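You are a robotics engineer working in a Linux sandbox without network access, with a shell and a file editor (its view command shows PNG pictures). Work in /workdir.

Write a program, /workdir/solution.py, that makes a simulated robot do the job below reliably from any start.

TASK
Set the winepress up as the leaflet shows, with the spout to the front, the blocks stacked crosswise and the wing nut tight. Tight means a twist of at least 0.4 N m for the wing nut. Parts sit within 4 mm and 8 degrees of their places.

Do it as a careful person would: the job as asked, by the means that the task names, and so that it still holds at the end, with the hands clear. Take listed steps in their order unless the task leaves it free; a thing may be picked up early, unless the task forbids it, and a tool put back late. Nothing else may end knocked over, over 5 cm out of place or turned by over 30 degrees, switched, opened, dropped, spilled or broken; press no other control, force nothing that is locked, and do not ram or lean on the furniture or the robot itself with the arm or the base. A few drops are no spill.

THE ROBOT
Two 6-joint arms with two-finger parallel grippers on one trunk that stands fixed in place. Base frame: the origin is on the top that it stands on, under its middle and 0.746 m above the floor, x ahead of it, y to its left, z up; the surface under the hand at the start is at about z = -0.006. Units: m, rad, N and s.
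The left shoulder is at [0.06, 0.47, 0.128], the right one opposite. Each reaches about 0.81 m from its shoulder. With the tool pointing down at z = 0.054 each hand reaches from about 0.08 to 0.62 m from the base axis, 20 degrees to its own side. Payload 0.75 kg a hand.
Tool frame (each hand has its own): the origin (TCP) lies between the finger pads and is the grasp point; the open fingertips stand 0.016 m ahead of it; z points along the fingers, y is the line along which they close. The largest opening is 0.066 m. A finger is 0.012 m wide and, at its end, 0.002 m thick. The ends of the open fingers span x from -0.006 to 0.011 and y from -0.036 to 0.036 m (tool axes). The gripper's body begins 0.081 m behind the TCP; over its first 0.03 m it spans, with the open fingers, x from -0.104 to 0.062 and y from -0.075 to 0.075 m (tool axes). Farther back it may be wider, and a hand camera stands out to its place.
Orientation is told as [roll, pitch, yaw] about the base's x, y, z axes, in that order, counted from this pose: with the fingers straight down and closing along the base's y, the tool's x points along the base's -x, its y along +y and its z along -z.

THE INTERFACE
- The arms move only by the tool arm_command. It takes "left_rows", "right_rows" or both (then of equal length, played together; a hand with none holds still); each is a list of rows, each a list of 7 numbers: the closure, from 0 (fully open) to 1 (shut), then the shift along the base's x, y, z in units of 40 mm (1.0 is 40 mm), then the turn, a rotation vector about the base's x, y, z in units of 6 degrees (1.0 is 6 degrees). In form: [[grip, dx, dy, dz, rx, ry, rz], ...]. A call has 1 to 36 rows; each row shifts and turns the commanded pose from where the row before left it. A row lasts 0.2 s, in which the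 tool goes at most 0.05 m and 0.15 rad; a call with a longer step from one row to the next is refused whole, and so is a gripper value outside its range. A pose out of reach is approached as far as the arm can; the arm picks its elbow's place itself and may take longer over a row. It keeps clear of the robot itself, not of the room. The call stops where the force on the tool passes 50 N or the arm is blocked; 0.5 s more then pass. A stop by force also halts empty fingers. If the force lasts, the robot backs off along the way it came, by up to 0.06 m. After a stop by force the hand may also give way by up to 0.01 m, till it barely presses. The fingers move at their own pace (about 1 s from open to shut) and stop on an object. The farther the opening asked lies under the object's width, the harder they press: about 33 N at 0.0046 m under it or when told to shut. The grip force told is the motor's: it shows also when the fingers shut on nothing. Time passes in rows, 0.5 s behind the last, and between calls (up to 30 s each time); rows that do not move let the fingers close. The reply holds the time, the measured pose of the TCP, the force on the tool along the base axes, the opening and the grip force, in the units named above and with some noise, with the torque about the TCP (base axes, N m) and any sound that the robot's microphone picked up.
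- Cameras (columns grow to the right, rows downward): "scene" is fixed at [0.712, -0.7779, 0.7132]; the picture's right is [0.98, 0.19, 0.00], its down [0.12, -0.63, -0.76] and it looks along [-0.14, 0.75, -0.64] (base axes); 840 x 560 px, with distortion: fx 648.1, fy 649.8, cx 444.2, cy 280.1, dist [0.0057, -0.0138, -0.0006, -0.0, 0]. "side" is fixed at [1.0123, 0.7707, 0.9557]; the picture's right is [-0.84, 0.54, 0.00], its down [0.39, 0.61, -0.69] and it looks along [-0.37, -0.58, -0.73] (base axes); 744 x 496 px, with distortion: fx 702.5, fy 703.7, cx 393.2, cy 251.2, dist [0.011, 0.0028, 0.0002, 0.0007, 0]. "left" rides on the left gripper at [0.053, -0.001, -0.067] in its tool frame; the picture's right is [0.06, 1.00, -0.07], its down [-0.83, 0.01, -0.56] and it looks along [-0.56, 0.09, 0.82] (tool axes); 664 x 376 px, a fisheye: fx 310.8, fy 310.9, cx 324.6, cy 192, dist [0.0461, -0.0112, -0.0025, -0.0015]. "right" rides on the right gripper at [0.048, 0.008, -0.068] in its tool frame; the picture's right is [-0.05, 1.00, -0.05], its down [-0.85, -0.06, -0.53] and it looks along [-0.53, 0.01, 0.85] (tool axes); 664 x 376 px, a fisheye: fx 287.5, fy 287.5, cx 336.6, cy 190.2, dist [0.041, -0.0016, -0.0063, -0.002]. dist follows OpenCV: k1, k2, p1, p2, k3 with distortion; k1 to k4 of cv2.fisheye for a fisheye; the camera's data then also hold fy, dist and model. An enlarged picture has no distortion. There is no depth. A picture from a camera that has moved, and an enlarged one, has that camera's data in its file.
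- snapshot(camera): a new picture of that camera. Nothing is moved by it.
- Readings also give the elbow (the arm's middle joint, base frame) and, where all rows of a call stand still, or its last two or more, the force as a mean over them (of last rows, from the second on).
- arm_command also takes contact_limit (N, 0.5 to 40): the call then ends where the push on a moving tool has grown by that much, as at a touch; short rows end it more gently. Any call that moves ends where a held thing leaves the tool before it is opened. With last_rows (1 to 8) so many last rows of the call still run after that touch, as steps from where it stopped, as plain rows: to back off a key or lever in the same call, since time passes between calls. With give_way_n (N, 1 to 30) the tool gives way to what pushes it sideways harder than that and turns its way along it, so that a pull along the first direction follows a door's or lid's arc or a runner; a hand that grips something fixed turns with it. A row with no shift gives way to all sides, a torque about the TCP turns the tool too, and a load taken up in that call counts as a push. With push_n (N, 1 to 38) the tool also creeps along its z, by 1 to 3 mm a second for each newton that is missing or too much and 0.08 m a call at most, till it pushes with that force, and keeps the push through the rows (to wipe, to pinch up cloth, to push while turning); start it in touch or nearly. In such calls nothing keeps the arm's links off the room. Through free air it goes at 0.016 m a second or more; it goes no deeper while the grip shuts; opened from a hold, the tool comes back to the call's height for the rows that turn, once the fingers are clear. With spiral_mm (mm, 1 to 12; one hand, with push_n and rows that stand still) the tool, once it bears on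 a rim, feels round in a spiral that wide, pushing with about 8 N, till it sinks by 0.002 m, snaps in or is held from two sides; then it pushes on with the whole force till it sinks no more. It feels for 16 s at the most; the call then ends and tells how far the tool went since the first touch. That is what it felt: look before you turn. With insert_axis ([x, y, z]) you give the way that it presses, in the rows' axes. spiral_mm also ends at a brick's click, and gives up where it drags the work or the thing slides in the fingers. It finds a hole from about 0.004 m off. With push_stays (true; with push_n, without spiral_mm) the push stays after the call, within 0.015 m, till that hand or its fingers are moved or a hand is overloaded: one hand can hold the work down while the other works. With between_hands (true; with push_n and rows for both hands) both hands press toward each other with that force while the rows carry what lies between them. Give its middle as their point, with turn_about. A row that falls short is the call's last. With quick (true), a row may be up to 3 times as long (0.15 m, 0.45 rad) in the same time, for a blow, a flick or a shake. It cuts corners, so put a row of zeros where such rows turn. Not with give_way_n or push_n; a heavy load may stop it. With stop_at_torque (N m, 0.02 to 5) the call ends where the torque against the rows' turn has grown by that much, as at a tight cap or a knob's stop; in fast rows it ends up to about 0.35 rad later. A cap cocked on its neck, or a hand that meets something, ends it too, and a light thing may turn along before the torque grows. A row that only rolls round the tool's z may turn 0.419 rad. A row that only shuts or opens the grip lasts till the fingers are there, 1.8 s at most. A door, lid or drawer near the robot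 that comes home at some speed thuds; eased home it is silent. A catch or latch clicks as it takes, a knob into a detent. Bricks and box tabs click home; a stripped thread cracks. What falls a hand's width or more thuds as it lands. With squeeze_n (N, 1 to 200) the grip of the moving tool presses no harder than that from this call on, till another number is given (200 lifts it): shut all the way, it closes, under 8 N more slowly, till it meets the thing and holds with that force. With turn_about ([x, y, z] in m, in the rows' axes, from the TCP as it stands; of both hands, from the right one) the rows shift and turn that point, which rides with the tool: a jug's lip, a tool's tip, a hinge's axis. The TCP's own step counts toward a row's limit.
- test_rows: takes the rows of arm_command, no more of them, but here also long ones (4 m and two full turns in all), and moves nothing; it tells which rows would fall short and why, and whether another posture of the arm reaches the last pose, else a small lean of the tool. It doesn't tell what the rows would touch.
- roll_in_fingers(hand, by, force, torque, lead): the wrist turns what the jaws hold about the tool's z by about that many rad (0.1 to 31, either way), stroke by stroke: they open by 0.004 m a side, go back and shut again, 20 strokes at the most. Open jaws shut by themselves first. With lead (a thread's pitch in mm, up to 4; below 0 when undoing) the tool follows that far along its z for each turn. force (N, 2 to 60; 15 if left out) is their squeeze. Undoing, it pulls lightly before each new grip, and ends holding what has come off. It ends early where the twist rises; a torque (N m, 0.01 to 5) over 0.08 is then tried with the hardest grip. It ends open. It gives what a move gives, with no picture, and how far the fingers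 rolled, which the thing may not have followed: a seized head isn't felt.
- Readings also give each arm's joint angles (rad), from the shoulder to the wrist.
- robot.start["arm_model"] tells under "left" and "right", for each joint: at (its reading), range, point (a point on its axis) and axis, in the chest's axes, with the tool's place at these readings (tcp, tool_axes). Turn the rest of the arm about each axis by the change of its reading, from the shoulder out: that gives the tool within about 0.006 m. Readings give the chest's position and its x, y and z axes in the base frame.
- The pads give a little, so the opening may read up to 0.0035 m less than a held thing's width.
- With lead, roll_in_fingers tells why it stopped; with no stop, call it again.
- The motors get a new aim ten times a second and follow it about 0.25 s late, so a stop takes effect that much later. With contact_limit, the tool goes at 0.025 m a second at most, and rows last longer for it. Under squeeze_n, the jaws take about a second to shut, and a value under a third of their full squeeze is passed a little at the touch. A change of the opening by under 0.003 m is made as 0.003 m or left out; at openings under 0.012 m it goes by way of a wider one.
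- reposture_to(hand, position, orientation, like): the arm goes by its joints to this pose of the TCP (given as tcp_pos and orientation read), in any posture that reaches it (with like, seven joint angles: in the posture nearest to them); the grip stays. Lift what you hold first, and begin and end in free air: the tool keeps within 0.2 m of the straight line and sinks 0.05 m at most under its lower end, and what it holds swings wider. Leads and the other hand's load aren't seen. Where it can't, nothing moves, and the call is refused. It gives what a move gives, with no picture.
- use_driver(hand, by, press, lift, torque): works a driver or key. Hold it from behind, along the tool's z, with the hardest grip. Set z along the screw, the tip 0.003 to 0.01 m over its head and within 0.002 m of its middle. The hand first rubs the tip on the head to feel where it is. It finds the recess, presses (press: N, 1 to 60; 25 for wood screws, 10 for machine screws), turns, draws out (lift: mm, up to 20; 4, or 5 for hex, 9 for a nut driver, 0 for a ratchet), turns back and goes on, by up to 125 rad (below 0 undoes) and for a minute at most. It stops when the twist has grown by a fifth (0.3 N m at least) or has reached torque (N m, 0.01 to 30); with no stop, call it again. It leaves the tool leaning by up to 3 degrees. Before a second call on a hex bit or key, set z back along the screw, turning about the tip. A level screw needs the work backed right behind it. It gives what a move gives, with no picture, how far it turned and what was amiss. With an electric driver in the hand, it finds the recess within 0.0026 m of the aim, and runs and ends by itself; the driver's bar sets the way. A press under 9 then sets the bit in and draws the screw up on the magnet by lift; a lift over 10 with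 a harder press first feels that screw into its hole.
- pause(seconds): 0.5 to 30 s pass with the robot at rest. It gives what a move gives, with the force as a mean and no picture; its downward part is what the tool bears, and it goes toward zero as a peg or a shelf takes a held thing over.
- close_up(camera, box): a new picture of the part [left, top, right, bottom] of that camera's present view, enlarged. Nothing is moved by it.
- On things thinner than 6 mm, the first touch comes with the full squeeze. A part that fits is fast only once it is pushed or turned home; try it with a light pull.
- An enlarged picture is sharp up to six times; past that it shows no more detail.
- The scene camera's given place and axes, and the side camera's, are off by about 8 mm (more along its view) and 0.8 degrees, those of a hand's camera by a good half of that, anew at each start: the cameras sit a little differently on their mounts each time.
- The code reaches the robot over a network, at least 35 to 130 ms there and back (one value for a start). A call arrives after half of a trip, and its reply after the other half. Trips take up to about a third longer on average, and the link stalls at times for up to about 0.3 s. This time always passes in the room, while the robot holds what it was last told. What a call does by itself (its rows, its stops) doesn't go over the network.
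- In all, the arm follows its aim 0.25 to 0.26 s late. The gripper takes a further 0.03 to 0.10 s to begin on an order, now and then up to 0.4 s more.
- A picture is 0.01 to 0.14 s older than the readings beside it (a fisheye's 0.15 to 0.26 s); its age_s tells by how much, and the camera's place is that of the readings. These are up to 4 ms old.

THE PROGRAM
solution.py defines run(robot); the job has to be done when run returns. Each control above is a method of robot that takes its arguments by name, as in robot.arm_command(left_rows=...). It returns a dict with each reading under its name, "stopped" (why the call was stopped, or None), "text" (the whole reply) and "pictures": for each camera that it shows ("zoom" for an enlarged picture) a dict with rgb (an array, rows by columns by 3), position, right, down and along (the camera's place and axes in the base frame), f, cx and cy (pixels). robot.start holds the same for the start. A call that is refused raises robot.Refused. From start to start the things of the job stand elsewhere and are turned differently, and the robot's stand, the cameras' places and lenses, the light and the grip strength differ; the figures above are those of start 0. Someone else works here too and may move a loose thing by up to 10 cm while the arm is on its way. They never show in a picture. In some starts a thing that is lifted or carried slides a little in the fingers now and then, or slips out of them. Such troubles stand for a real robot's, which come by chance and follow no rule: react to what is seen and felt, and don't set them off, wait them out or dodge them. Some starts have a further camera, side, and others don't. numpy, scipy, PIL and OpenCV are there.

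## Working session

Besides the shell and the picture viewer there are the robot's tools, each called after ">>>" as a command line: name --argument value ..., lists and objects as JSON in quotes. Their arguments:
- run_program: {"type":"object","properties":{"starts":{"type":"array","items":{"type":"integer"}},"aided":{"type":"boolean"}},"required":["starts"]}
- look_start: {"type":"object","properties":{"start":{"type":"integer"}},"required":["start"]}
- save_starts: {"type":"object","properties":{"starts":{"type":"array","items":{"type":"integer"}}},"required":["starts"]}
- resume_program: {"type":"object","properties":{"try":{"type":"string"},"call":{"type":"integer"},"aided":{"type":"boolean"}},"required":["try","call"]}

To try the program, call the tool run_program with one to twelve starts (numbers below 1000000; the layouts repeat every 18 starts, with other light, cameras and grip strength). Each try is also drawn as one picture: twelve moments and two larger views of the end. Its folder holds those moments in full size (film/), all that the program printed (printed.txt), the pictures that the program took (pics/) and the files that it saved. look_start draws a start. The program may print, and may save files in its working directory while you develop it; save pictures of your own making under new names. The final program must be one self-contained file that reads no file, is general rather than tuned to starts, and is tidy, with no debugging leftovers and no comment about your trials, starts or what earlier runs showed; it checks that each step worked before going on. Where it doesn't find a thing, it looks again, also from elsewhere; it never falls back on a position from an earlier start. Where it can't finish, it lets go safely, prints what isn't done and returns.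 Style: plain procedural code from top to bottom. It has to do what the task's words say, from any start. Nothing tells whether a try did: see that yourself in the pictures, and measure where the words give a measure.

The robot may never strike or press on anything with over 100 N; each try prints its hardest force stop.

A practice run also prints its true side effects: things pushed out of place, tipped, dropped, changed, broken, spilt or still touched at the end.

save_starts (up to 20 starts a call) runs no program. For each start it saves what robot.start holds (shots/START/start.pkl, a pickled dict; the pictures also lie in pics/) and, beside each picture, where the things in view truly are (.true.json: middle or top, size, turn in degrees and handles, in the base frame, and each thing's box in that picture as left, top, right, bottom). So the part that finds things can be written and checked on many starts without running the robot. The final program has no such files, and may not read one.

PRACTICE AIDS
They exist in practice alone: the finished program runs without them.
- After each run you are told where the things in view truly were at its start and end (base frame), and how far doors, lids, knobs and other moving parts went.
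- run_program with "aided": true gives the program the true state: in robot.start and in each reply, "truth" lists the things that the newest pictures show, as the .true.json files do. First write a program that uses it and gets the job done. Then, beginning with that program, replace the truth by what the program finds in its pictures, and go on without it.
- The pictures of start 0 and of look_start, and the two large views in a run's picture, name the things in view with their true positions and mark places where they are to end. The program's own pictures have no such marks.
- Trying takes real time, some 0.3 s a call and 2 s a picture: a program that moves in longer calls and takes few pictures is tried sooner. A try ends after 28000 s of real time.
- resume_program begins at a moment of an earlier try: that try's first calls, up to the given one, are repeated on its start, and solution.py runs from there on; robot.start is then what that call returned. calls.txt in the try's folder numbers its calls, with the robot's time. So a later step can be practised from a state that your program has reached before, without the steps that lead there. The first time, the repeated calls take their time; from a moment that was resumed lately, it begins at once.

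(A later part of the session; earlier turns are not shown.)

View /workdir/tmp/a.png

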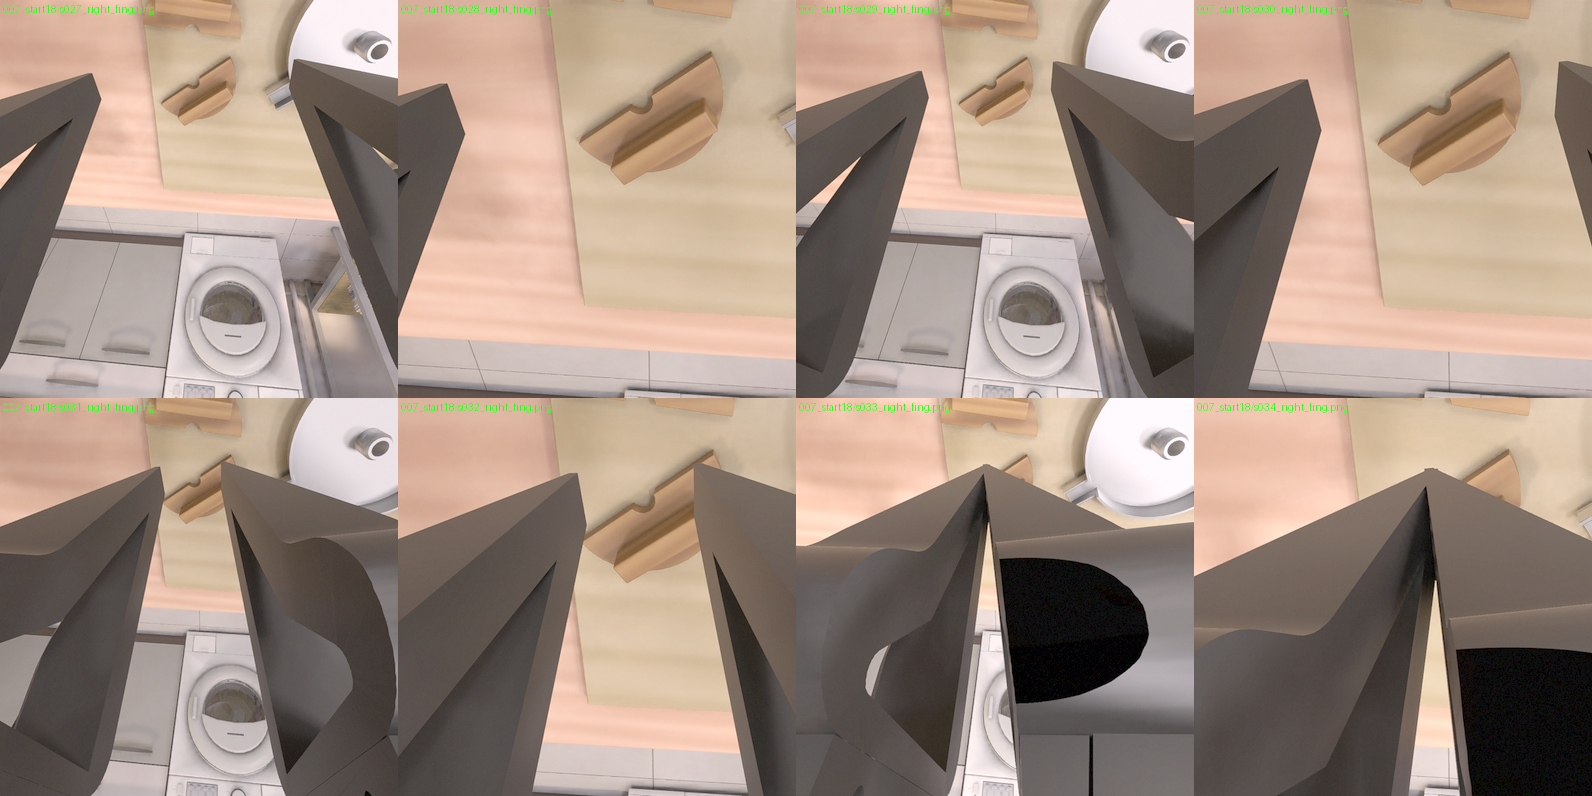

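View /workdir/runs/007_start18/s022_side_grip.png

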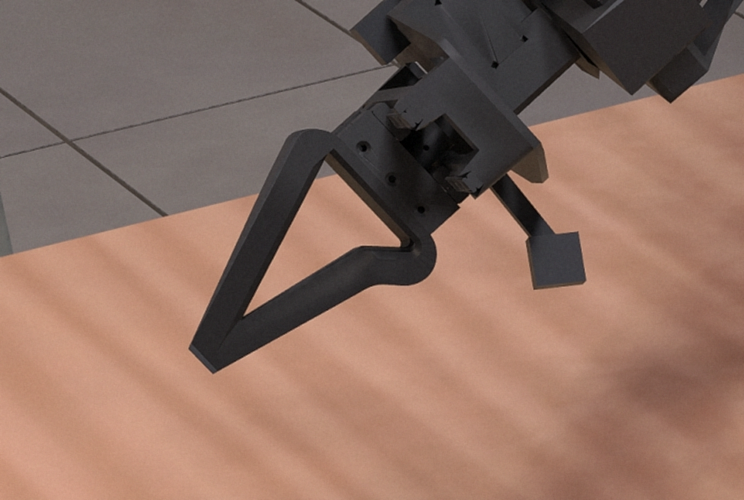

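```bash
cd /workdir && cat > tmp/k18.py <<'E'
import sys; sys.path.insert(0,'dev')
import base, pickle, numpy as np
from vis0 import *
from scipy.optimize import least_squares
np.set_printoptions(precision=4,suppress=True,linewidth=220)
D=pickle.load(open('tmp/kin.pkl','rb'))
for h in ('right','left'):
    V=[d for d in D if d[1]==h and d[5]>.6]
    def res(x):
        out=[x/np.r_[[.04]*6,[.003]*3,[.01]*3,[.005]*3]]
        for f,_,r,Tr,Tt,q,n,H in V:
            P=frame(*base.pose(r,h)); M=inv(P)@Tr; qq=base.ik(h,*base.pose(r,h),base.joints(r,h))
            T=frame(x[12:])@frame(*base.fk(h,qq+x[:6]))@M@frame(x[6:9],rv(x[9:12]))
            e=np.r_[Tt[:3,3]-T[:3,3],lg(Tt[:3,:3]@T[:3,:3].T)]; C=np.linalg.inv(H)*10+np.diag([1e-3]*3+[.003]*3)**2
            out.append(np.linalg.solve(np.linalg.cholesky(C),e))
        return np.concatenate(out)
    s=least_squares(res,np.zeros(15),loss='soft_l1'); print(h,list(map(float,np.round(s.x,4))),len(V),np.abs(s.fun).mean())
E
python3 tmp/k18.py; python3 - <<'E'
import json
for t in json.load(open('/workdir/shots/18/pics/000_scene.true.json'))['things']: print(t['name'],t['centre'],t.get('yaw'))
E
```

```text
right [0.0165, 0.0009, -0.0038, -0.0569, 0.0227, -0.0117, 0.0001, 0.0017, 0.0036, 0.0014, -0.0026, -0.0034, 0.003, 0.004, -0.0011] 27 0.7209293722924744
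left [0.0016, 0.0053, -0.0123, 0.0043, -0.0222, 0.0055, 0.002, -0.0007, -0.005, 0.0022, -0.0036, -0.003, -0.0102, 0.0002, 0.0014] 26 0.5072250983668221
winepress stand [0.538, -0.009, 0.104] 5.0
juice pan [0.444, -0.222, 0.018] 35.0
pulp basket [0.449, 0.2, 0.04] -92.0
half moon board [0.401, -0.367, 0.019] 171.0
half moon board [0.49, -0.36, 0.019] 34.0
press block [0.582, 0.139, 0.014] 179.0
press block [0.57, 0.207, 0.014] -11.0
press block [0.596, 0.249, 0.014] -4.0
press block [0.591, 0.343, 0.014] 160.0
pressure plate [0.563, 0.424, 0.012] 142.0
wing nut [0.608, -0.147, 0.021] -43.0
yellow t-shirt [0.456, 0.736, 0.026] None
winepress leaflet [0.221, 0.088, 0.126] 84.0
winepress work board [0.508, -0.005, -0.001] 88.0
```

```bash
cd /workdir && cat > dev/srv.py <<'E'
np.set_printoptions(precision=2,suppress=True,linewidth=200)
OFF={'right':np.array([0.0165,0.0009,-0.0038,-0.0569,0.0227,-0.0117,0.003,0.004,-0.0011]),'left':np.array([0.0016,0.0053,-0.0123,0.0043,-0.0222,0.0055,-0.0102,0.0002,0.0014])}
PLAY=np.array([.002,.017,.006,.002,.003,.003]); SL={h:np.zeros(6) for h in SH}; LOG=[]
def qnow(h): return ik(h,*pose(S['r'],h),joints(S['r'],h))
def true(h):
    p,R=fk(h,qnow(h)+OFF[h][:6]); return p+OFF[h][6:],R
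def tik(h,p,R,near=None):
    q=ik(h,np.array(p)-OFF[h][6:],R,near); return None if q is None else q-OFF[h][:6]
def play(h,Q,still=0,**kw):
    q0=qnow(h); u0=q0+SL[h]; e=SL[h].copy(); ref=q0.copy(); U=[u0]
    for q in Q:
        m=np.abs(q-ref)>.0015; e=np.where(m,np.sign(q-ref)*PLAY,e); ref=np.where(m,q,ref); U.append(q+e)
    F=[fk(h,u) for u in U]
    rr=[[S[h+'g'],*((b[0]-a[0])/.04),*(lg(b[1]@a[1].T)/np.radians(6))] for a,b in zip(F,F[1:])]+[[S[h+'g'],0,0,0,0,0,0]]*still
    for i in range(0,len(rr),36):
        r=rows(h,rr[i:i+36],**kw)
        if r['stopped']: SL[h]=np.zeros(6); return False
    raw=U[-1]-qnow(h); SL[h]=np.clip(raw,-PLAY,PLAY); LOG.append((h,u0,U[-1],q0,qnow(h),Q[-1],tau(r,h))); return True
def line(h,p,R=None,v=.02,w=.08,**kw):
    p0,R0=true(h); R=R0 if R is None else R; d=np.array(p)-p0; a=lg(R@R0.T); n=int(max(1,np.ceil(np.linalg.norm(d)/v),np.ceil(np.linalg.norm(a)/w)))
    Q=[];q=qnow(h)
    for i in range(1,n+1): q=tik(h,p0+d*i/n,rv(a*i/n)@R0,q); Q.append(q)
    return play(h,Q,**kw)
def swing(h,p,R):
    qa=qnow(h); qb=tik(h,p,R); assert (qb>LO).all() and (qb<HI).all(),qb
    n=int(np.ceil(max(np.abs(qb-qa)[:3].sum()/.05,np.abs(qb-qa).sum()/.11)))+1
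    return play(h,[qa+(qb-qa)*i/n for i in range(1,n+1)])
def reach(h,p,R=None,n=3,tol=.0012,**kw):
    R=true(h)[1] if R is None else R; out=[]
    for i in range(n):
        if not line(h,p,R,**kw): break
        out.append(np.round((true(h)[0]-p)*1e3,1))
        if np.abs(out[-1]).max()<tol*1e3: break
    S.setdefault('errs',[]).append(out)
def grip(h,g,**kw):
    S[h+'g']=g; r=rows(h,[[g,0,0,0,0,0,0]]*3,**kw); return r[h+'_finger_gap']
def see(name,P,rad=.16,tag='',i=0,cams=('scene','side')):
    for c in cams: zoom_fixed(c,P,rad,tag)
    t=min(things(name),key=lambda t:np.linalg.norm(np.array(t['centre'])-P)); print(tag,name,t['centre'],t['yaw'],'tilt',t['tilt']); return t
def bearing(h,p): return np.degrees(np.arctan2(p[1]-SH[h][1],p[0]-SH[h][0]))
Z=np.array([0,0,1.])
E
cat > dev/e4.py <<'E'
def trial(h,name,p,R,g,tag,back=.05):
    c=np.array(things(name)[0]['centre'])
    grip(h,g); swing(h,p+Z*.09,R); reach(h,p+Z*.04,R); reach(h,p,R,v=.01); shot(h,None,tag)
    print(tag,'gap',grip(h,1),S['r'][h+'_grasp_force']); see(name,c,tag=tag+'0',cams=('scene',))
    reach(h,p+Z*.06,R,v=.01,still=3); print('tau',tau(S['r'],h),'gap',S['r'][h+'_finger_gap']); see(name,c+Z*.06,tag=tag+'1'); shot(h,None,tag)
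    S['robot'].pause(seconds=15); see(name,c+Z*.06,tag=tag+'2',cams=('scene',))
    line(h,p+Z*.002,R,v=.006); grip(h,g); line(h,p+Z*.06,R,v=.01,still=3); print('tau free',tau(S['r'],h)); line(h,p+Z*.1,R); see(name,c,tag=tag+'3',cams=('scene',))
def run(robot):
    init(robot); S['cams']=robot.start['pictures']; S['truth']=robot.start['truth']; s=.929
    def pan():
        shot('scene',None,'all'); t=things('juice pan')[0]; return np.array(t['centre'])-Rz(np.radians(t['yaw']))@[0,-.013*s,.014*s]
    h='right'; swing(h,[.4,-.3,.2],tool(0,0))
    for tilt,flip,tag in ((0,False,'rimv'),(40,False,'rimt')):
        c=pan(); az=bearing(h,c)-20; R=tool(az,tilt,flip); p=c+Rz(np.radians(az))@[0,.076*s,0]+Z*(.009+.006*np.sin(np.radians(tilt)))-.016*R[:,2]
        trial(h,'juice pan',p,R,.55,tag)
    c=pan(); R=tool(bearing(h,c),45); trial(h,'juice pan',c+Z*.016-R@[.002,0,.009],R,.3,'tube')
    swing(h,[.4,-.4,.2],tool(0,0))
    h='left'; swing(h,[.4,.35,.22],tool(0,0))
    def basket():
        shot('scene',None,'all'); t=things('pulp basket')[0]; return np.array(t['centre'])-Z*.0375*s,t['yaw']
    c,y=basket(); R=tool(y,45); trial(h,'pulp basket',c+Rz(np.radians(y))@[-.064*s,0,.063*s]-R@[.002,0,.008],R,.4,'handle')
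    c,y=basket(); az=-50; R=tool(az,45); trial(h,'pulp basket',c+Rz(np.radians(az))@[0,.052*s,.0563*s+.009]-R@[0,0,.016],R,.6,'wall')
    swing(h,[.4,.4,.22],tool(0,0))
    h='right'; shot('scene',None,'all'); t=things('winepress stand')[0]; c=np.array(t['centre'])-Rz(np.radians(t['yaw']))@[0,.018*s,.10725*s]
    R=tool(60,45); d=Rz(np.radians(95))@[1,0,0]; grip(h,1); p=c+Z*.033*s-R@[0,0,.016]-d*.07
    swing(h,p+Z*.08,R); reach(h,p,R)
    for i in range(6): line(h,p+d*.006*(i+1),R,v=.003,still=3); print('push',(true(h)[0]-p)@d*1e3,tau(S['r'],h)); see('winepress stand',c+Z*.1,cams=('scene',),tag='push')
    line(h,p,R); line(h,p+Z*.1,R)
    pickle.dump((LOG,S['errs']),open('log.pkl','wb'))
E
cat dev/base.py dev/srv.py dev/e4.py > solution.py
```

```text
(no output)
```

>>> run_program --starts '[18]' --aided true

```text
start 18: the program ran to its end; ended at 266 s after 143 calls; force stops 0; side effects: none; picture: runs/008_start18/film.png
truly, at the start (base frame, m): winepress stand middle [0.538, -0.009, 0.104], turned 5.0 degrees; juice pan middle [0.444, -0.222, 0.018], turned 35.0 degrees; pulp basket middle [0.449, 0.2, 0.04], turned -92.0 degrees; half moon board middle [0.401, -0.367, 0.019], turned 171.0 degrees; half moon board middle [0.49, -0.36, 0.019], turned 34.0 degrees; press block middle [0.582, 0.139, 0.014], turned 179.0 degrees; press block middle [0.57, 0.207, 0.014], turned -11.0 degrees; press block middle [0.596, 0.249, 0.014], turned -4.0 degrees; press block middle [0.591, 0.343, 0.014], turned 160.0 degrees; pressure plate middle [0.563, 0.424, 0.012], turned 142.0 degrees; wing nut middle [0.608, -0.147, 0.021], turned -43.0 degrees; yellow t-shirt middle [0.456, 0.736, 0.026], its own corners (two of the hem, then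 the upper outer ends) [[0.535, 0.738, -0.005], [0.462, 0.732, -0.005], [0.41, 0.836, -0.005], [0.508, 0.657, -0.005]], the middle of its top edge [0.373, 0.761, -0.001], 21% lying open; winepress leaflet middle [0.221, 0.088, 0.126], turned 84.0 degrees; winepress work board middle [0.508, -0.005, -0.001], turned 88.0 degrees
truly, at the end (base frame, m): winepress stand middle [0.54, 0.005, 0.105], turned 7.0 degrees; juice pan middle [0.423, -0.23, 0.018], turned 21.0 degrees; pulp basket middle [0.445, 0.214, 0.04], turned -93.0 degrees; half moon board middle [0.401, -0.367, 0.019], turned 171.0 degrees; half moon board middle [0.49, -0.36, 0.019], turned 34.0 degrees; press block middle [0.582, 0.139, 0.014], turned 179.0 degrees; press block middle [0.57, 0.207, 0.014], turned -11.0 degrees; press block middle [0.596, 0.25, 0.014], turned -4.0 degrees; press block middle [0.591, 0.343, 0.014], turned 160.0 degrees; pressure plate middle [0.563, 0.424, 0.012], turned 142.0 degrees; wing nut middle [0.608, -0.147, 0.021], turned -43.0 degrees; winepress work board middle [0.508, -0.005, -0.001], turned 88.0 degrees; winepress leaflet middle [0.221, 0.088, 0.126], turned 84.0 degrees; yellow t-shirt middle [0.456, 0.736, 0.026], its own corners (two of the hem, then the upper outer ends) [[0.535, 0.738, -0.005], [0.462, 0.732, -0.005], [0.41, 0.836, -0.005], [0.508, 0.657, -0.005]], the middle of its top edge [0.373, 0.761, -0.001], 21% lying open
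rimv gap 0.0022 30.9
rimv0 juice pan [0.433, -0.226, 0.018] 26.0 tilt 0
tau [-0.   -4.21  1.05 -0.11 -0.32  0.05] gap 0.0022
rimv1 juice pan [0.433, -0.225, 0.079] 27.0 tilt 0
rimv2 juice pan [0.433, -0.225, 0.079] 27.0 tilt 0
tau free [ 0.17 -3.51 -2.09 -0.08  0.42  0.01]
rimv3 juice pan [0.431, -0.226, 0.018] 26.0 tilt 0
rimt gap 0.0029 31.2
rimt0 juice pan [0.425, -0.226, 0.019] 22.0 tilt 1
tau [-0.18 -3.51  0.52  0.01 -0.06 -0.03] gap 0.0029
rimt1 juice pan [0.424, -0.227, 0.08] 22.0 tilt 1
rimt2 juice pan [0.424, -0.227, 0.08] 22.0 tilt 1
tau free [-0.06 -3.06 -2.16  0.09 -0.01  0.08]
rimt3 juice pan [0.423, -0.229, 0.018] 22.0 tilt 0
tube gap 0.021 31.2
tube0 juice pan [0.424, -0.23, 0.018] 22.0 tilt 0
tau [-0.32 -3.26 -2.22  0.08 -0.28  0.08] gap 0.021
tube1 juice pan [0.423, -0.231, 0.076] 21.0 tilt 1
tube2 juice pan [0.423, -0.231, 0.076] 21.0 tilt 1
tau free [-0.56 -2.58 -1.97  0.04  0.38  0.04]
tube3 juice pan [0.423, -0.231, 0.018] 21.0 tilt 0
handle gap 0.0127 30.8
handle0 pulp basket [0.45, 0.2, 0.04] -93.0 tilt 0
tau [-0.05 -6.37 -1.45 -0.55  0.29 -0.07] gap 0.0127
handle1 pulp basket [0.451, 0.203, 0.091] -92.0 tilt 11
handle2 pulp basket [0.451, 0.204, 0.091] -92.0 tilt 12
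tau free [-0.26 -2.87 -2.24  0.05  0.39 -0.05]
handle3 pulp basket [0.446, 0.205, 0.04] -85.0 tilt 0
wall gap 0.0045 30.1
wall0 pulp basket [0.441, 0.209, 0.041] -94.0 tilt 2
tau [-0.12 -5.59 -1.3  -0.37 -0.21 -0.34] gap 0.0046
wall1 pulp basket [0.445, 0.211, 0.099] -94.0 tilt 3
wall2 pulp basket [0.445, 0.211, 0.099] -94.0 tilt 3
tau free [ 0.17 -2.77 -2.16  0.05  0.39  0.03]
wall3 pulp basket [0.445, 0.214, 0.04] -93.0 tilt 0
push 7.796571380972399 [-0.03 -3.64 -1.32  0.1  -0.22  0.08]
push winepress stand [0.538, -0.009, 0.104] 5.0 tilt 0
push 12.242642483393674 [ 0.31  1.71 -1.78 -0.06 -0.44 -0.06]
push winepress stand [0.538, -0.009, 0.104] 5.0 tilt 0
push 17.526364666660413 [ 0.4   3.74 -1.58  0.18  0.31  0.14]
push winepress stand [0.538, -0.008, 0.105] 5.0 tilt 0
push 21.036472895155484 [ 1.59  4.92 -1.12 -0.01  0.18 -0.01]
push winepress stand [0.54, -0.006, 0.104] 6.0 tilt 0
push 25.253358354543053 [ 2.99  4.86 -0.64 -0.03 -0.45 -0.06]
push winepress stand [0.541, -0.002, 0.104] 7.0 tilt 0
push 32.91653395180695 [ 3.63  5.19 -0.26 -0.   -0.12 -0.  ]
push winepress stand [0.54, 0.005, 0.104] 7.0 tilt 0
```

```bash
cd /workdir; ls runs/008_start18/*.png | xargs -n1 basename | tr '\n' ' '; python3 mont.py tmp/a.png 3 0.75 runs/008_start18/*right_rimv.png runs/008_start18/*side_rimv1.png runs/008_start18/*right_rimt.png runs/008_start18/*side_rimt1.png runs/008_start18/*left_wall.png runs/008_start18/*side_wall1.png runs/008_start18/*right_tube.png runs/008_start18/*side_handle1.png; python3 - <<'E'
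import pickle,numpy as np
np.set_printoptions(precision=1,suppress=True,linewidth=220)
L,E=pickle.load(open('/workdir/runs/008_start18/log.pkl','rb'))
for e in E: print(*e)
E
```

```text
film.png s001_scene_all.png s002_right_rimv.png s003_scene_rimv0.png s004_scene_rimv1.png s005_side_rimv1.png s006_right_rimv.png s007_scene_rimv2.png s008_scene_rimv3.png s009_scene_all.png s010_right_rimt.png s011_scene_rimt0.png s012_scene_rimt1.png s013_side_rimt1.png s014_right_rimt.png s015_scene_rimt2.png s016_scene_rimt3.png s017_scene_all.png s018_right_tube.png s019_scene_tube0.png s020_scene_tube1.png s021_side_tube1.png s022_right_tube.png s023_scene_tube2.png s024_scene_tube3.png s025_scene_all.png s026_left_handle.png s027_scene_handle0.png s028_scene_handle1.png s029_side_handle1.png s030_left_handle.png s031_scene_handle2.png s032_scene_handle3.png s033_scene_all.png s034_left_wall.png s035_scene_wall0.png s036_scene_wall1.png s037_side_wall1.png s038_left_wall.png s039_scene_wall2.png s040_scene_wall3.png s041_scene_all.png s042_scene_push.png s043_scene_push.png s044_scene_push.png s045_scene_push.png s046_scene_push.png s047_scene_push.png [0.  0.5 1.5] [ 0.6  0.1 -0.3]
[-1.4 -0.8 -1.2] [-1.7 -1.1 -4.1] [ 0.3 -1.2 -1.4]
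[ 0.2  0.4 -5.8] [0.9 0.8 2.3] [0.5 0.6 0.6]
[-1.7 -0.2  7.5] [-2.1 -2.4 -4.4] [ 0.2 -0.8 -0.9]
[ 0.5 -1.2  1. ] [-0.  -1.7 -1.7] [-0.1  0.3 -0.9]
[-0.1 -0.2 -5.4] [-0.6  0.8  0.8]
[-1.8  0.2 12.5] [-1.9  0.9  9.9] [-1.2  0.5  9.1]
[-2.1  0.2  1.1] [-1.1 -1.2 -1.9] [ 0.  -0.1 -0.5]
[ 0.4 -2.3 -3. ] [-0.  -0.3 -1. ]
[ 0.6  0.8 -3.6] [ 0.4 -0.1 -5.5] [ 0.1 -0.4 -1. ]
[-1.5  0.   0.2] [-1.4 -0.3 -2.4] [-0.4 -0.1 -1.2]
[ -1.3   3.  -11.6] [ 1.1  1.9 -0.6] [ 0.3 -1.1  1.3]
[-1.3 -0.9  0.5] [-0.7 -0.4 -1.1]
[-0.7  0.9  0.7]
[ -2.5   6.3 -17.6] [ 1.9  1.5 -0.1] [ 0.5 -0.9  2.1]
[-0.6  1.7 -4.4] [-1.  -0.3 -6.6] [-1.  -0.1 -6.1]
```

View /workdir/tmp/a.png

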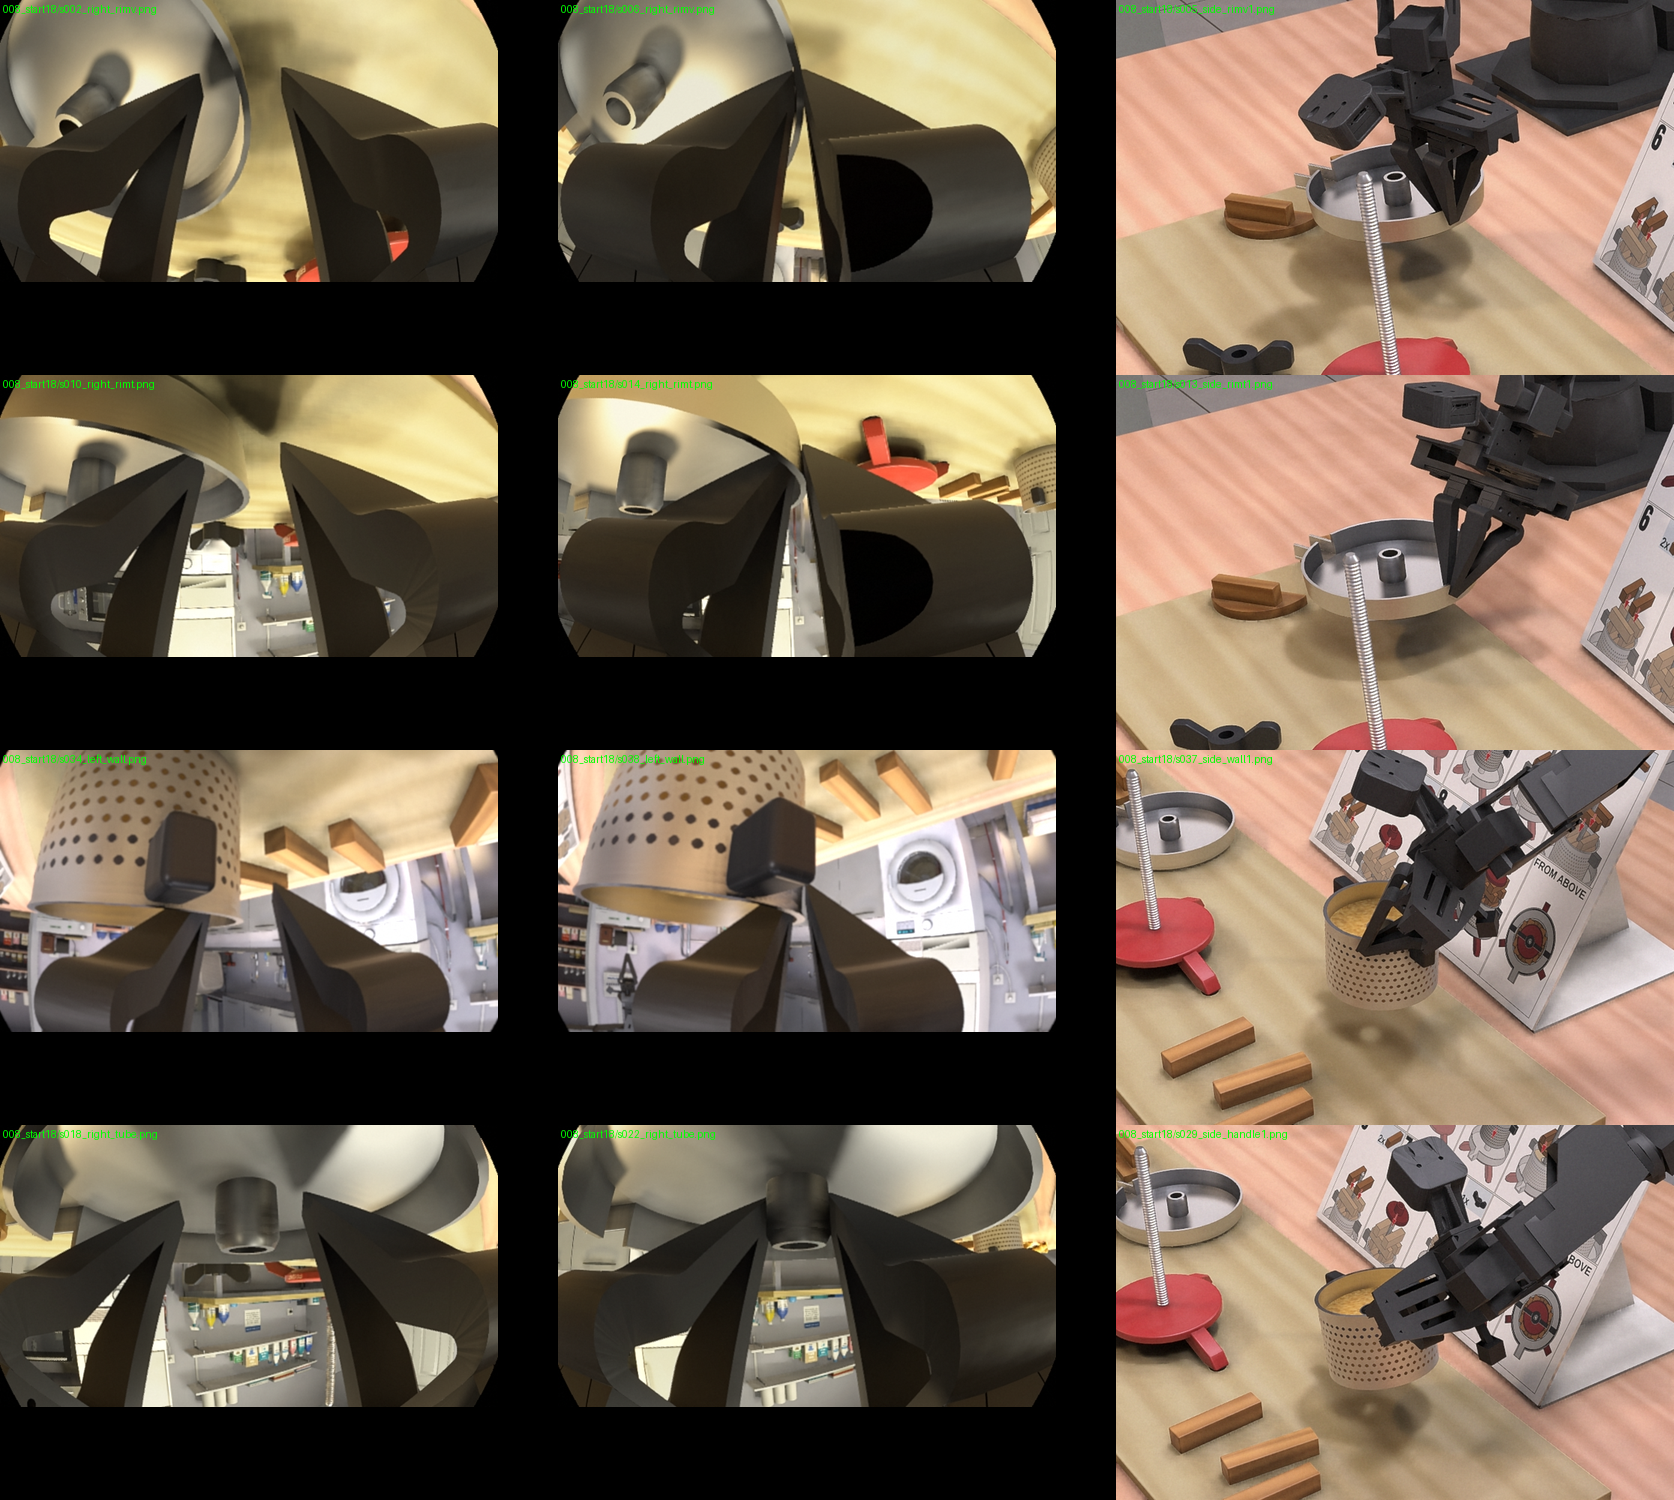

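```bash
cd /workdir && ls -l --time-style=full-iso runs/008_start18 | awk '{print $7,$9}' | sed -n '2,8p;$p'
cat > dev/e5.py <<'E'
def fingers():
    for h,sg in (('right',-1),('left',1)):
        swing(h,[.42,sg*.4,.24],tool(0,0))
        for g in (0,.5,.8):
            print(grip(h,g)); grip(h,g); shot(h,[150,60,510,370],'fing'); shot(h,None,'fingf')
        grip(h,0)
    for i in range(4): S['robot'].pause(seconds=30)
def run(robot):
    init(robot); S['cams']=robot.start['pictures']; S['truth']=robot.start['truth']; s=.929; print('wall',time.time())
    if things('winepress stand')[0]['centre'][0]!=.538: fingers(); print('wall',time.time()); return
    t=things('winepress stand')[0]; c=np.array(t['centre'])-Rz(np.radians(t['yaw']))@[0,.018*s,.10725*s]; tip=c+Z*.2145*s
    h='right'; swing(h,[.4,-.3,.2],tool(0,0)); n=np.array(things('wing nut')[0]['centre']); R=tool(-15,48); p=n-Z*.003-R@[.002,0,.009]
    grip(h,.1); swing(h,p+Z*.09,R); reach(h,p+Z*.04,R); reach(h,p+Z*.01,R,v=.01); reach(h,p,R,v=.01); shot(h,None,'nut'); print('gap',grip(h,1)); line(h,p+Z*.06,R)
    def held(P,tag):
        t=see('wing nut',P,.07,tag,cams=('side',)); a,B=true(h); return B.T@(np.array(t['centre'])-Z*.017*s-a)
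    o=held(n+Z*.06,'up'); R=tool(45,48); swing(h,tip+[0,-.1,.03]-R@o,R); R=tool(80,48); reach(h,tip+Z*.012-R@o,R); o=held(tip,'over'); shot(h,None,'over')
    for dz in (.006,0,-.004,-.008):
        reach(h,tip+Z*dz-R@o,R,v=.003,n=2,still=2); print(dz,(true(h)[0]+true(h)[1]@o-tip)*1e3,tau(S['r'],h)); held(tip,'down')
    dz=(true(h)[0]+true(h)[1]@o-tip)[2]
    for az in (60,40,20,5):
        R=tool(az,48); line(h,tip+Z*(dz-.002)-R@o,R,w=.05,still=2); print(az,(true(h)[0]+true(h)[1]@o-tip)*1e3,tau(S['r'],h),S['r'].get('sound')); held(tip,'turn')
    shot(h,None,'on'); grip(h,.25); held(tip,'free'); line(h,true(h)[0]-R[:,2]*.02+[-.03,-.02,.02]); grip(h,1)
    R=tool(43,48); t=see('wing nut',tip,.07,'free',cams=('side',)); a0=t['yaw']+70; z=t['centre'][2]+.009
    at=lambda a,z: np.r_[tip[:2],z]+Rz(np.radians(a))@[.034,0,0]-R@[.004,0,.016]
    reach(h,at(a0,z+.03),R); reach(h,at(a0,z),R,v=.01)
    for k in range(4):
        play(h,[tik(h,at(a0-a-180*k,z-.003*(a+180*k)/360),R) for a in range(10,181,10)]); print((true(h)[0]-at(a0-180*k-180,z-.0015*(k+1)))*1e3,tau(S['r'],h)); see('wing nut',tip,.07,'crank',cams=('side',))
    print(S['r']['text']); print('wall',time.time())
E
cat dev/base.py dev/srv.py dev/e5.py > solution.py
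```

```text
00:00:00.000000000 calls.txt
08:50:54.588682699 film
00:00:00.000000000 film.png
08:50:43.272682285 log.pkl
08:50:39.378281907 pics
08:50:39.419973114 printed.txt
08:44:40.321930748 s001_scene_all.pkl
08:44:33.873152923 solution.py
```

>>> run_program --starts '[18,1,2,3]' --aided true

```text
start 18: the program ran to its end; ended at 81 s after 55 calls; force stops 0; side effects: cider nut is still touched; picture: runs/009_start18/film.png
truly, at the start (base frame, m): winepress stand middle [0.538, -0.009, 0.104], turned 5.0 degrees; juice pan middle [0.444, -0.222, 0.018], turned 35.0 degrees; pulp basket middle [0.449, 0.2, 0.04], turned -92.0 degrees; half moon board middle [0.401, -0.367, 0.019], turned 171.0 degrees; half moon board middle [0.49, -0.36, 0.019], turned 34.0 degrees; press block middle [0.582, 0.139, 0.014], turned 179.0 degrees; press block middle [0.57, 0.207, 0.014], turned -11.0 degrees; press block middle [0.596, 0.249, 0.014], turned -4.0 degrees; press block middle [0.591, 0.343, 0.014], turned 160.0 degrees; pressure plate middle [0.563, 0.424, 0.012], turned 142.0 degrees; wing nut middle [0.608, -0.147, 0.021], turned -43.0 degrees; yellow t-shirt middle [0.456, 0.736, 0.026], its own corners (two of the hem, then the upper outer ends) [[0.535, 0.738, -0.005], [0.462, 0.732, -0.005], [0.41, 0.836, -0.005], [0.508, 0.657, -0.005]], the middle of its top edge [0.373, 0.761, -0.001], 21% lying open; winepress leaflet middle [0.221, 0.088, 0.126], turned 84.0 degrees; winepress work board middle [0.508, -0.005, -0.001], turned 88.0 degrees
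truly, at the end (base frame, m): winepress stand middle [0.538, -0.008, 0.104], turned 5.0 degrees; juice pan middle [0.444, -0.222, 0.018], turned 35.0 degrees; pulp basket middle [0.449, 0.199, 0.04], turned -92.0 degrees; half moon board middle [0.401, -0.367, 0.019], turned 171.0 degrees; half moon board middle [0.49, -0.36, 0.019], turned 34.0 degrees; press block middle [0.582, 0.139, 0.014], turned 179.0 degrees; press block middle [0.57, 0.207, 0.014], turned -11.0 degrees; press block middle [0.596, 0.249, 0.014], turned -4.0 degrees; press block middle [0.591, 0.343, 0.014], turned 160.0 degrees; pressure plate middle [0.563, 0.424, 0.012], turned 142.0 degrees; wing nut middle [0.54, -0.026, 0.201], turned 67.0 degrees; winepress work board middle [0.508, -0.005, -0.001], turned 88.0 degrees; yellow t-shirt middle [0.456, 0.736, 0.026], its own corners (two of the hem, then the upper outer ends) [[0.535, 0.738, -0.005], [0.462, 0.732, -0.005], [0.41, 0.836, -0.005], [0.508, 0.657, -0.005]], the middle of its top edge [0.373, 0.761, -0.001], 21% lying open; winepress leaflet middle [0.221, 0.088, 0.126], turned 84.0 degrees
wall 1799052766.8044171
gap 0.0259
up wing nut [0.608, -0.147, 0.068] -33.0 tilt 2
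over wing nut [0.539, -0.026, 0.23] 62.0 tilt 0
0.006 [ 0.92  1.25 -2.01] [-0.11 -4.53  0.24  0.13 -0.46  0.03]
down wing nut [0.54, -0.025, 0.217] 62.0 tilt 0
0 [-0.22 -1.2  -0.02] [ 0.06 -4.01 -2.54 -0.16  0.34 -0.05]
down wing nut [0.539, -0.027, 0.22] 62.0 tilt 0
-0.004 [-0.27 -0.45 -6.84] [ 0.07 -4.98 -2.68 -0.05  0.44  0.02]
down wing nut [0.539, -0.026, 0.213] 62.0 tilt 0
-0.008 [ 0.13  0.25 -6.85] [ 0.13 -1.73  0.16  0.14 -0.46  0.08]
down wing nut [0.539, -0.026, 0.213] 62.0 tilt 1
60 [ 0.04 -0.76 -5.45] [ 0.6  -5.75  0.65 -0.06 -0.35 -0.  ] None
turn wing nut [0.539, -0.027, 0.214] 42.0 tilt 1
40 [-0.09 -0.9  -4.81] [ 0.95 -4.98  1.01 -0.07  0.44 -0.03] None
turn wing nut [0.539, -0.026, 0.214] 21.0 tilt 1
20 [-6.01  1.82  0.96] [ 0.22  2.21 -1.57 -0.09  0.37 -0.03] None
turn wing nut [0.533, -0.024, 0.22] 2.0 tilt 1
5 [-3.13  1.89  0.5 ] [-0.35  4.48  0.43 -0.03  0.38  0.03] None
turn wing nut [0.536, -0.024, 0.22] -13.0 tilt 1
free wing nut [0.536, -0.022, 0.212] -6.0 tilt 24
free wing nut [0.54, -0.026, 0.204] -4.0 tilt 0
[ 0.61 -2.43  9.38] [ 0.76 -3.28  1.53 -0.04 -0.41 -0.04]
crank wing nut [0.54, -0.026, 0.204] -123.0 tilt 0
[-6.59  2.9   5.12] [-0.76  2.47 -1.33  0.04  0.36  0.03]
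crank wing nut [0.54, -0.026, 0.203] 65.0 tilt 0
[ 6.57 -4.7   3.99] [ 0.89 -2.83  1.89 -0.05 -0.43 -0.05]
crank wing nut [0.54, -0.026, 0.202] -118.0 tilt 0
[-8.06  5.15 -2.7 ] [-0.96  2.91 -1.02  0.02  0.19 -0.01]
crank wing nut [0.54, -0.026, 0.201] 67.0 tilt 0
time: 81.2
left_tcp_pos: [0.3153, 0.7316, 0.2641]
left_orientation: [-0.024, 0.025, 0.0]
left_ft_force: [0.4, 0.7, 0.8]
left_torque: [0.08, 0.02, 0.02]
left_finger_gap: 0.0659
left_grasp_force: 0.0
left_joint angles: [-0.798, 0.054, 0.0, 1.386, -0.002, 1.738, -0.798]
left_elbow: [0.1131, 0.5241, 0.4239]
right_tcp_pos: [0.5395, -0.0003, 0.2214]
right_orientation: [0.098, -0.855, 0.668]
right_ft_force: [-18.3, -15.0, -4.9]
right_torque: [0.12, -0.15, -0.04]
right_finger_gap: 0.0
right_grasp_force: 21.6
right_joint angles: [0.768, 0.607, 0.0, 0.927, 0.033, 0.75, 0.04]
right_elbow: [0.2178, -0.3171, 0.3399]
right joints allow a turn about the tool's z of: [2.967, -2.967]
chest position: [0.0, -0.0002, 0.1281]
chest axes: [[1.0, 0.0, 0.0], [0.0, 1.0, 0.0], [0.0, 0.0, 1.0]]
wall 1799052933.7951224

start 1: the program ran to its end; ended at 155 s after 32 calls; force stops 0; side effects: none; picture: runs/009_start1/film.png
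truly, at the start (base frame, m): winepress stand middle [0.458, 0.004, 0.111], turned 95.0 degrees; juice pan middle [0.473, -0.166, 0.023], turned -61.0 degrees; pulp basket middle [0.432, 0.199, 0.046], turned -62.0 degrees; half moon board middle [0.451, -0.407, 0.019], turned -4.0 degrees; half moon board middle [0.533, -0.329, 0.024], turned 44.0 degrees; press block middle [0.576, 0.19, 0.02], turned -166.0 degrees; press block middle [0.548, 0.223, 0.02], turned 14.0 degrees; press block middle [0.538, 0.297, 0.02], turned 13.0 degrees; press block middle [0.555, 0.365, 0.02], turned 23.0 degrees; pressure plate middle [0.379, 0.353, 0.021], turned 72.0 degrees; wing nut middle [0.6, -0.121, 0.026], turned 135.0 degrees; winepress leaflet middle [0.21, -0.077, 0.132], turned 98.0 degrees; winepress work board middle [0.505, 0.026, 0.005], turned 93.0 degrees
truly, at the end (base frame, m): winepress stand middle [0.458, 0.004, 0.111], turned 95.0 degrees; juice pan middle [0.473, -0.166, 0.023], turned -61.0 degrees; pulp basket middle [0.432, 0.199, 0.046], turned -62.0 degrees; half moon board middle [0.451, -0.407, 0.019], turned -4.0 degrees; half moon board middle [0.533, -0.329, 0.024], turned 44.0 degrees; press block middle [0.576, 0.19, 0.02], turned -166.0 degrees; press block middle [0.548, 0.223, 0.02], turned 14.0 degrees; press block middle [0.538, 0.297, 0.02], turned 13.0 degrees; press block middle [0.555, 0.365, 0.02], turned 23.0 degrees; pressure plate middle [0.379, 0.353, 0.021], turned 72.0 degrees; wing nut middle [0.6, -0.121, 0.026], turned 135.0 degrees; yellow t-shirt middle [0.402, 0.753, 0.031], its own corners (two of the hem, then the upper outer ends) [[0.481, 0.76, 0.0], [0.409, 0.749, 0.0], [0.35, 0.85, 0.0], [0.458, 0.677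, 0.0]], the middle of its top edge [0.318, 0.774, 0.004], 21% lying open; winepress leaflet middle [0.21, -0.077, 0.132], turned 98.0 degrees; winepress work board middle [0.505, 0.026, 0.005], turned 93.0 degrees
wall 1799052779.932821
0.0661
0.0331
0.013
0.0661
0.0331
0.013
wall 1799052904.467403

start 2: the program ran to its end; ended at 154 s after 32 calls; force stops 0; side effects: none; picture: runs/009_start2/film.png
truly, at the start (base frame, m): winepress stand middle [0.453, 0.081, 0.107], turned 110.0 degrees; juice pan middle [0.454, -0.16, 0.019], turned 143.0 degrees; pulp basket middle [0.424, 0.268, 0.041], turned -81.0 degrees; half moon board middle [0.49, -0.353, 0.018], turned 150.0 degrees; half moon board middle [0.622, -0.329, 0.02], turned 61.0 degrees; press block middle [0.552, 0.234, 0.015], turned -5.0 degrees; press block middle [0.583, 0.277, 0.015], turned -169.0 degrees; press block middle [0.579, 0.326, 0.015], turned -176.0 degrees; press block middle [0.546, 0.382, 0.015], turned -165.0 degrees; pressure plate middle [0.469, 0.506, 0.011], turned 156.0 degrees; wing nut middle [0.607, -0.092, 0.022], turned 97.0 degrees; winepress leaflet middle [0.202, 0.016, 0.127], turned 99.0 degrees; winepress work board middle [0.502, 0.067, 0.0], turned 92.0 degrees
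truly, at the end (base frame, m): winepress stand middle [0.453, 0.081, 0.107], turned 110.0 degrees; juice pan middle [0.454, -0.16, 0.019], turned 143.0 degrees; pulp basket middle [0.424, 0.268, 0.041], turned -81.0 degrees; half moon board middle [0.49, -0.353, 0.018], turned 150.0 degrees; half moon board middle [0.622, -0.329, 0.02], turned 61.0 degrees; press block middle [0.552, 0.234, 0.015], turned -5.0 degrees; press block middle [0.583, 0.277, 0.015], turned -169.0 degrees; press block middle [0.579, 0.326, 0.015], turned -176.0 degrees; press block middle [0.546, 0.382, 0.015], turned -165.0 degrees; pressure plate middle [0.469, 0.506, 0.011], turned 156.0 degrees; wing nut middle [0.607, -0.092, 0.022], turned 97.0 degrees; winepress work board middle [0.502, 0.067, 0.0], turned 92.0 degrees; yellow t-shirt middle [0.389, 0.785, 0.026], its own corners (two of the hem, then the upper outer ends) [[0.468, 0.792, -0.004], [0.396, 0.782, -0.004], [0.337, 0.882, -0.005], [0.446, 0.71, -0.005]], the middle of its top edge [0.305, 0.805, -0.001], 21% lying open
wall 1799052780.8751523
0.0661
0.0331
0.0129
0.0661
0.0331
0.0129
wall 1799052904.3707983

start 3: the program ran to its end; ended at 154 s after 32 calls; force stops 0; side effects: none; picture: runs/009_start3/film.png
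truly, at the start (base frame, m): winepress stand middle [0.456, -0.024, 0.11], turned -3.0 degrees; juice pan middle [0.397, -0.271, 0.017], turned 124.0 degrees; pulp basket middle [0.433, 0.183, 0.04], turned -66.0 degrees; half moon board middle [0.317, -0.407, 0.017], turned -37.0 degrees; half moon board middle [0.555, -0.423, 0.017], turned -141.0 degrees; press block middle [0.544, 0.118, 0.013], turned 0.0 degrees; press block middle [0.554, 0.16, 0.013], turned 1.0 degrees; press block middle [0.545, 0.2, 0.013], turned -2.0 degrees; press block middle [0.549, 0.31, 0.013], turned -138.0 degrees; pressure plate middle [0.375, 0.388, 0.008], turned -144.0 degrees; wing nut middle [0.562, -0.216, 0.019], turned -34.0 degrees; winepress leaflet middle [0.171, -0.053, 0.123], turned 87.0 degrees; winepress work board middle [0.463, -0.048, -0.003], turned 88.0 degrees
truly, at the end (base frame, m): winepress stand middle [0.456, -0.024, 0.11], turned -3.0 degrees; juice pan middle [0.397, -0.271, 0.017], turned 124.0 degrees; pulp basket middle [0.433, 0.183, 0.04], turned -66.0 degrees; half moon board middle [0.317, -0.407, 0.017], turned -37.0 degrees; half moon board middle [0.555, -0.423, 0.017], turned -141.0 degrees; press block middle [0.544, 0.118, 0.013], turned 0.0 degrees; press block middle [0.554, 0.16, 0.013], turned 1.0 degrees; press block middle [0.545, 0.2, 0.013], turned -2.0 degrees; press block middle [0.549, 0.31, 0.013], turned -138.0 degrees; pressure plate middle [0.375, 0.388, 0.008], turned -144.0 degrees; wing nut middle [0.562, -0.216, 0.019], turned -34.0 degrees; yellow t-shirt middle [0.395, 0.684, 0.023], its own corners (two of the hem, then the upper outer ends) [[0.474, 0.687, -0.008], [0.402, 0.68, -0.008], [0.349, 0.784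, -0.008], [0.448, 0.606, -0.008]], the middle of its top edge [0.312, 0.709, -0.004], 21% lying open; winepress work board middle [0.463, -0.048, -0.003], turned 88.0 degrees
wall 1799052779.2746036
0.066
0.033
0.0129
0.066
0.033
0.0129
wall 1799052904.7608638
```

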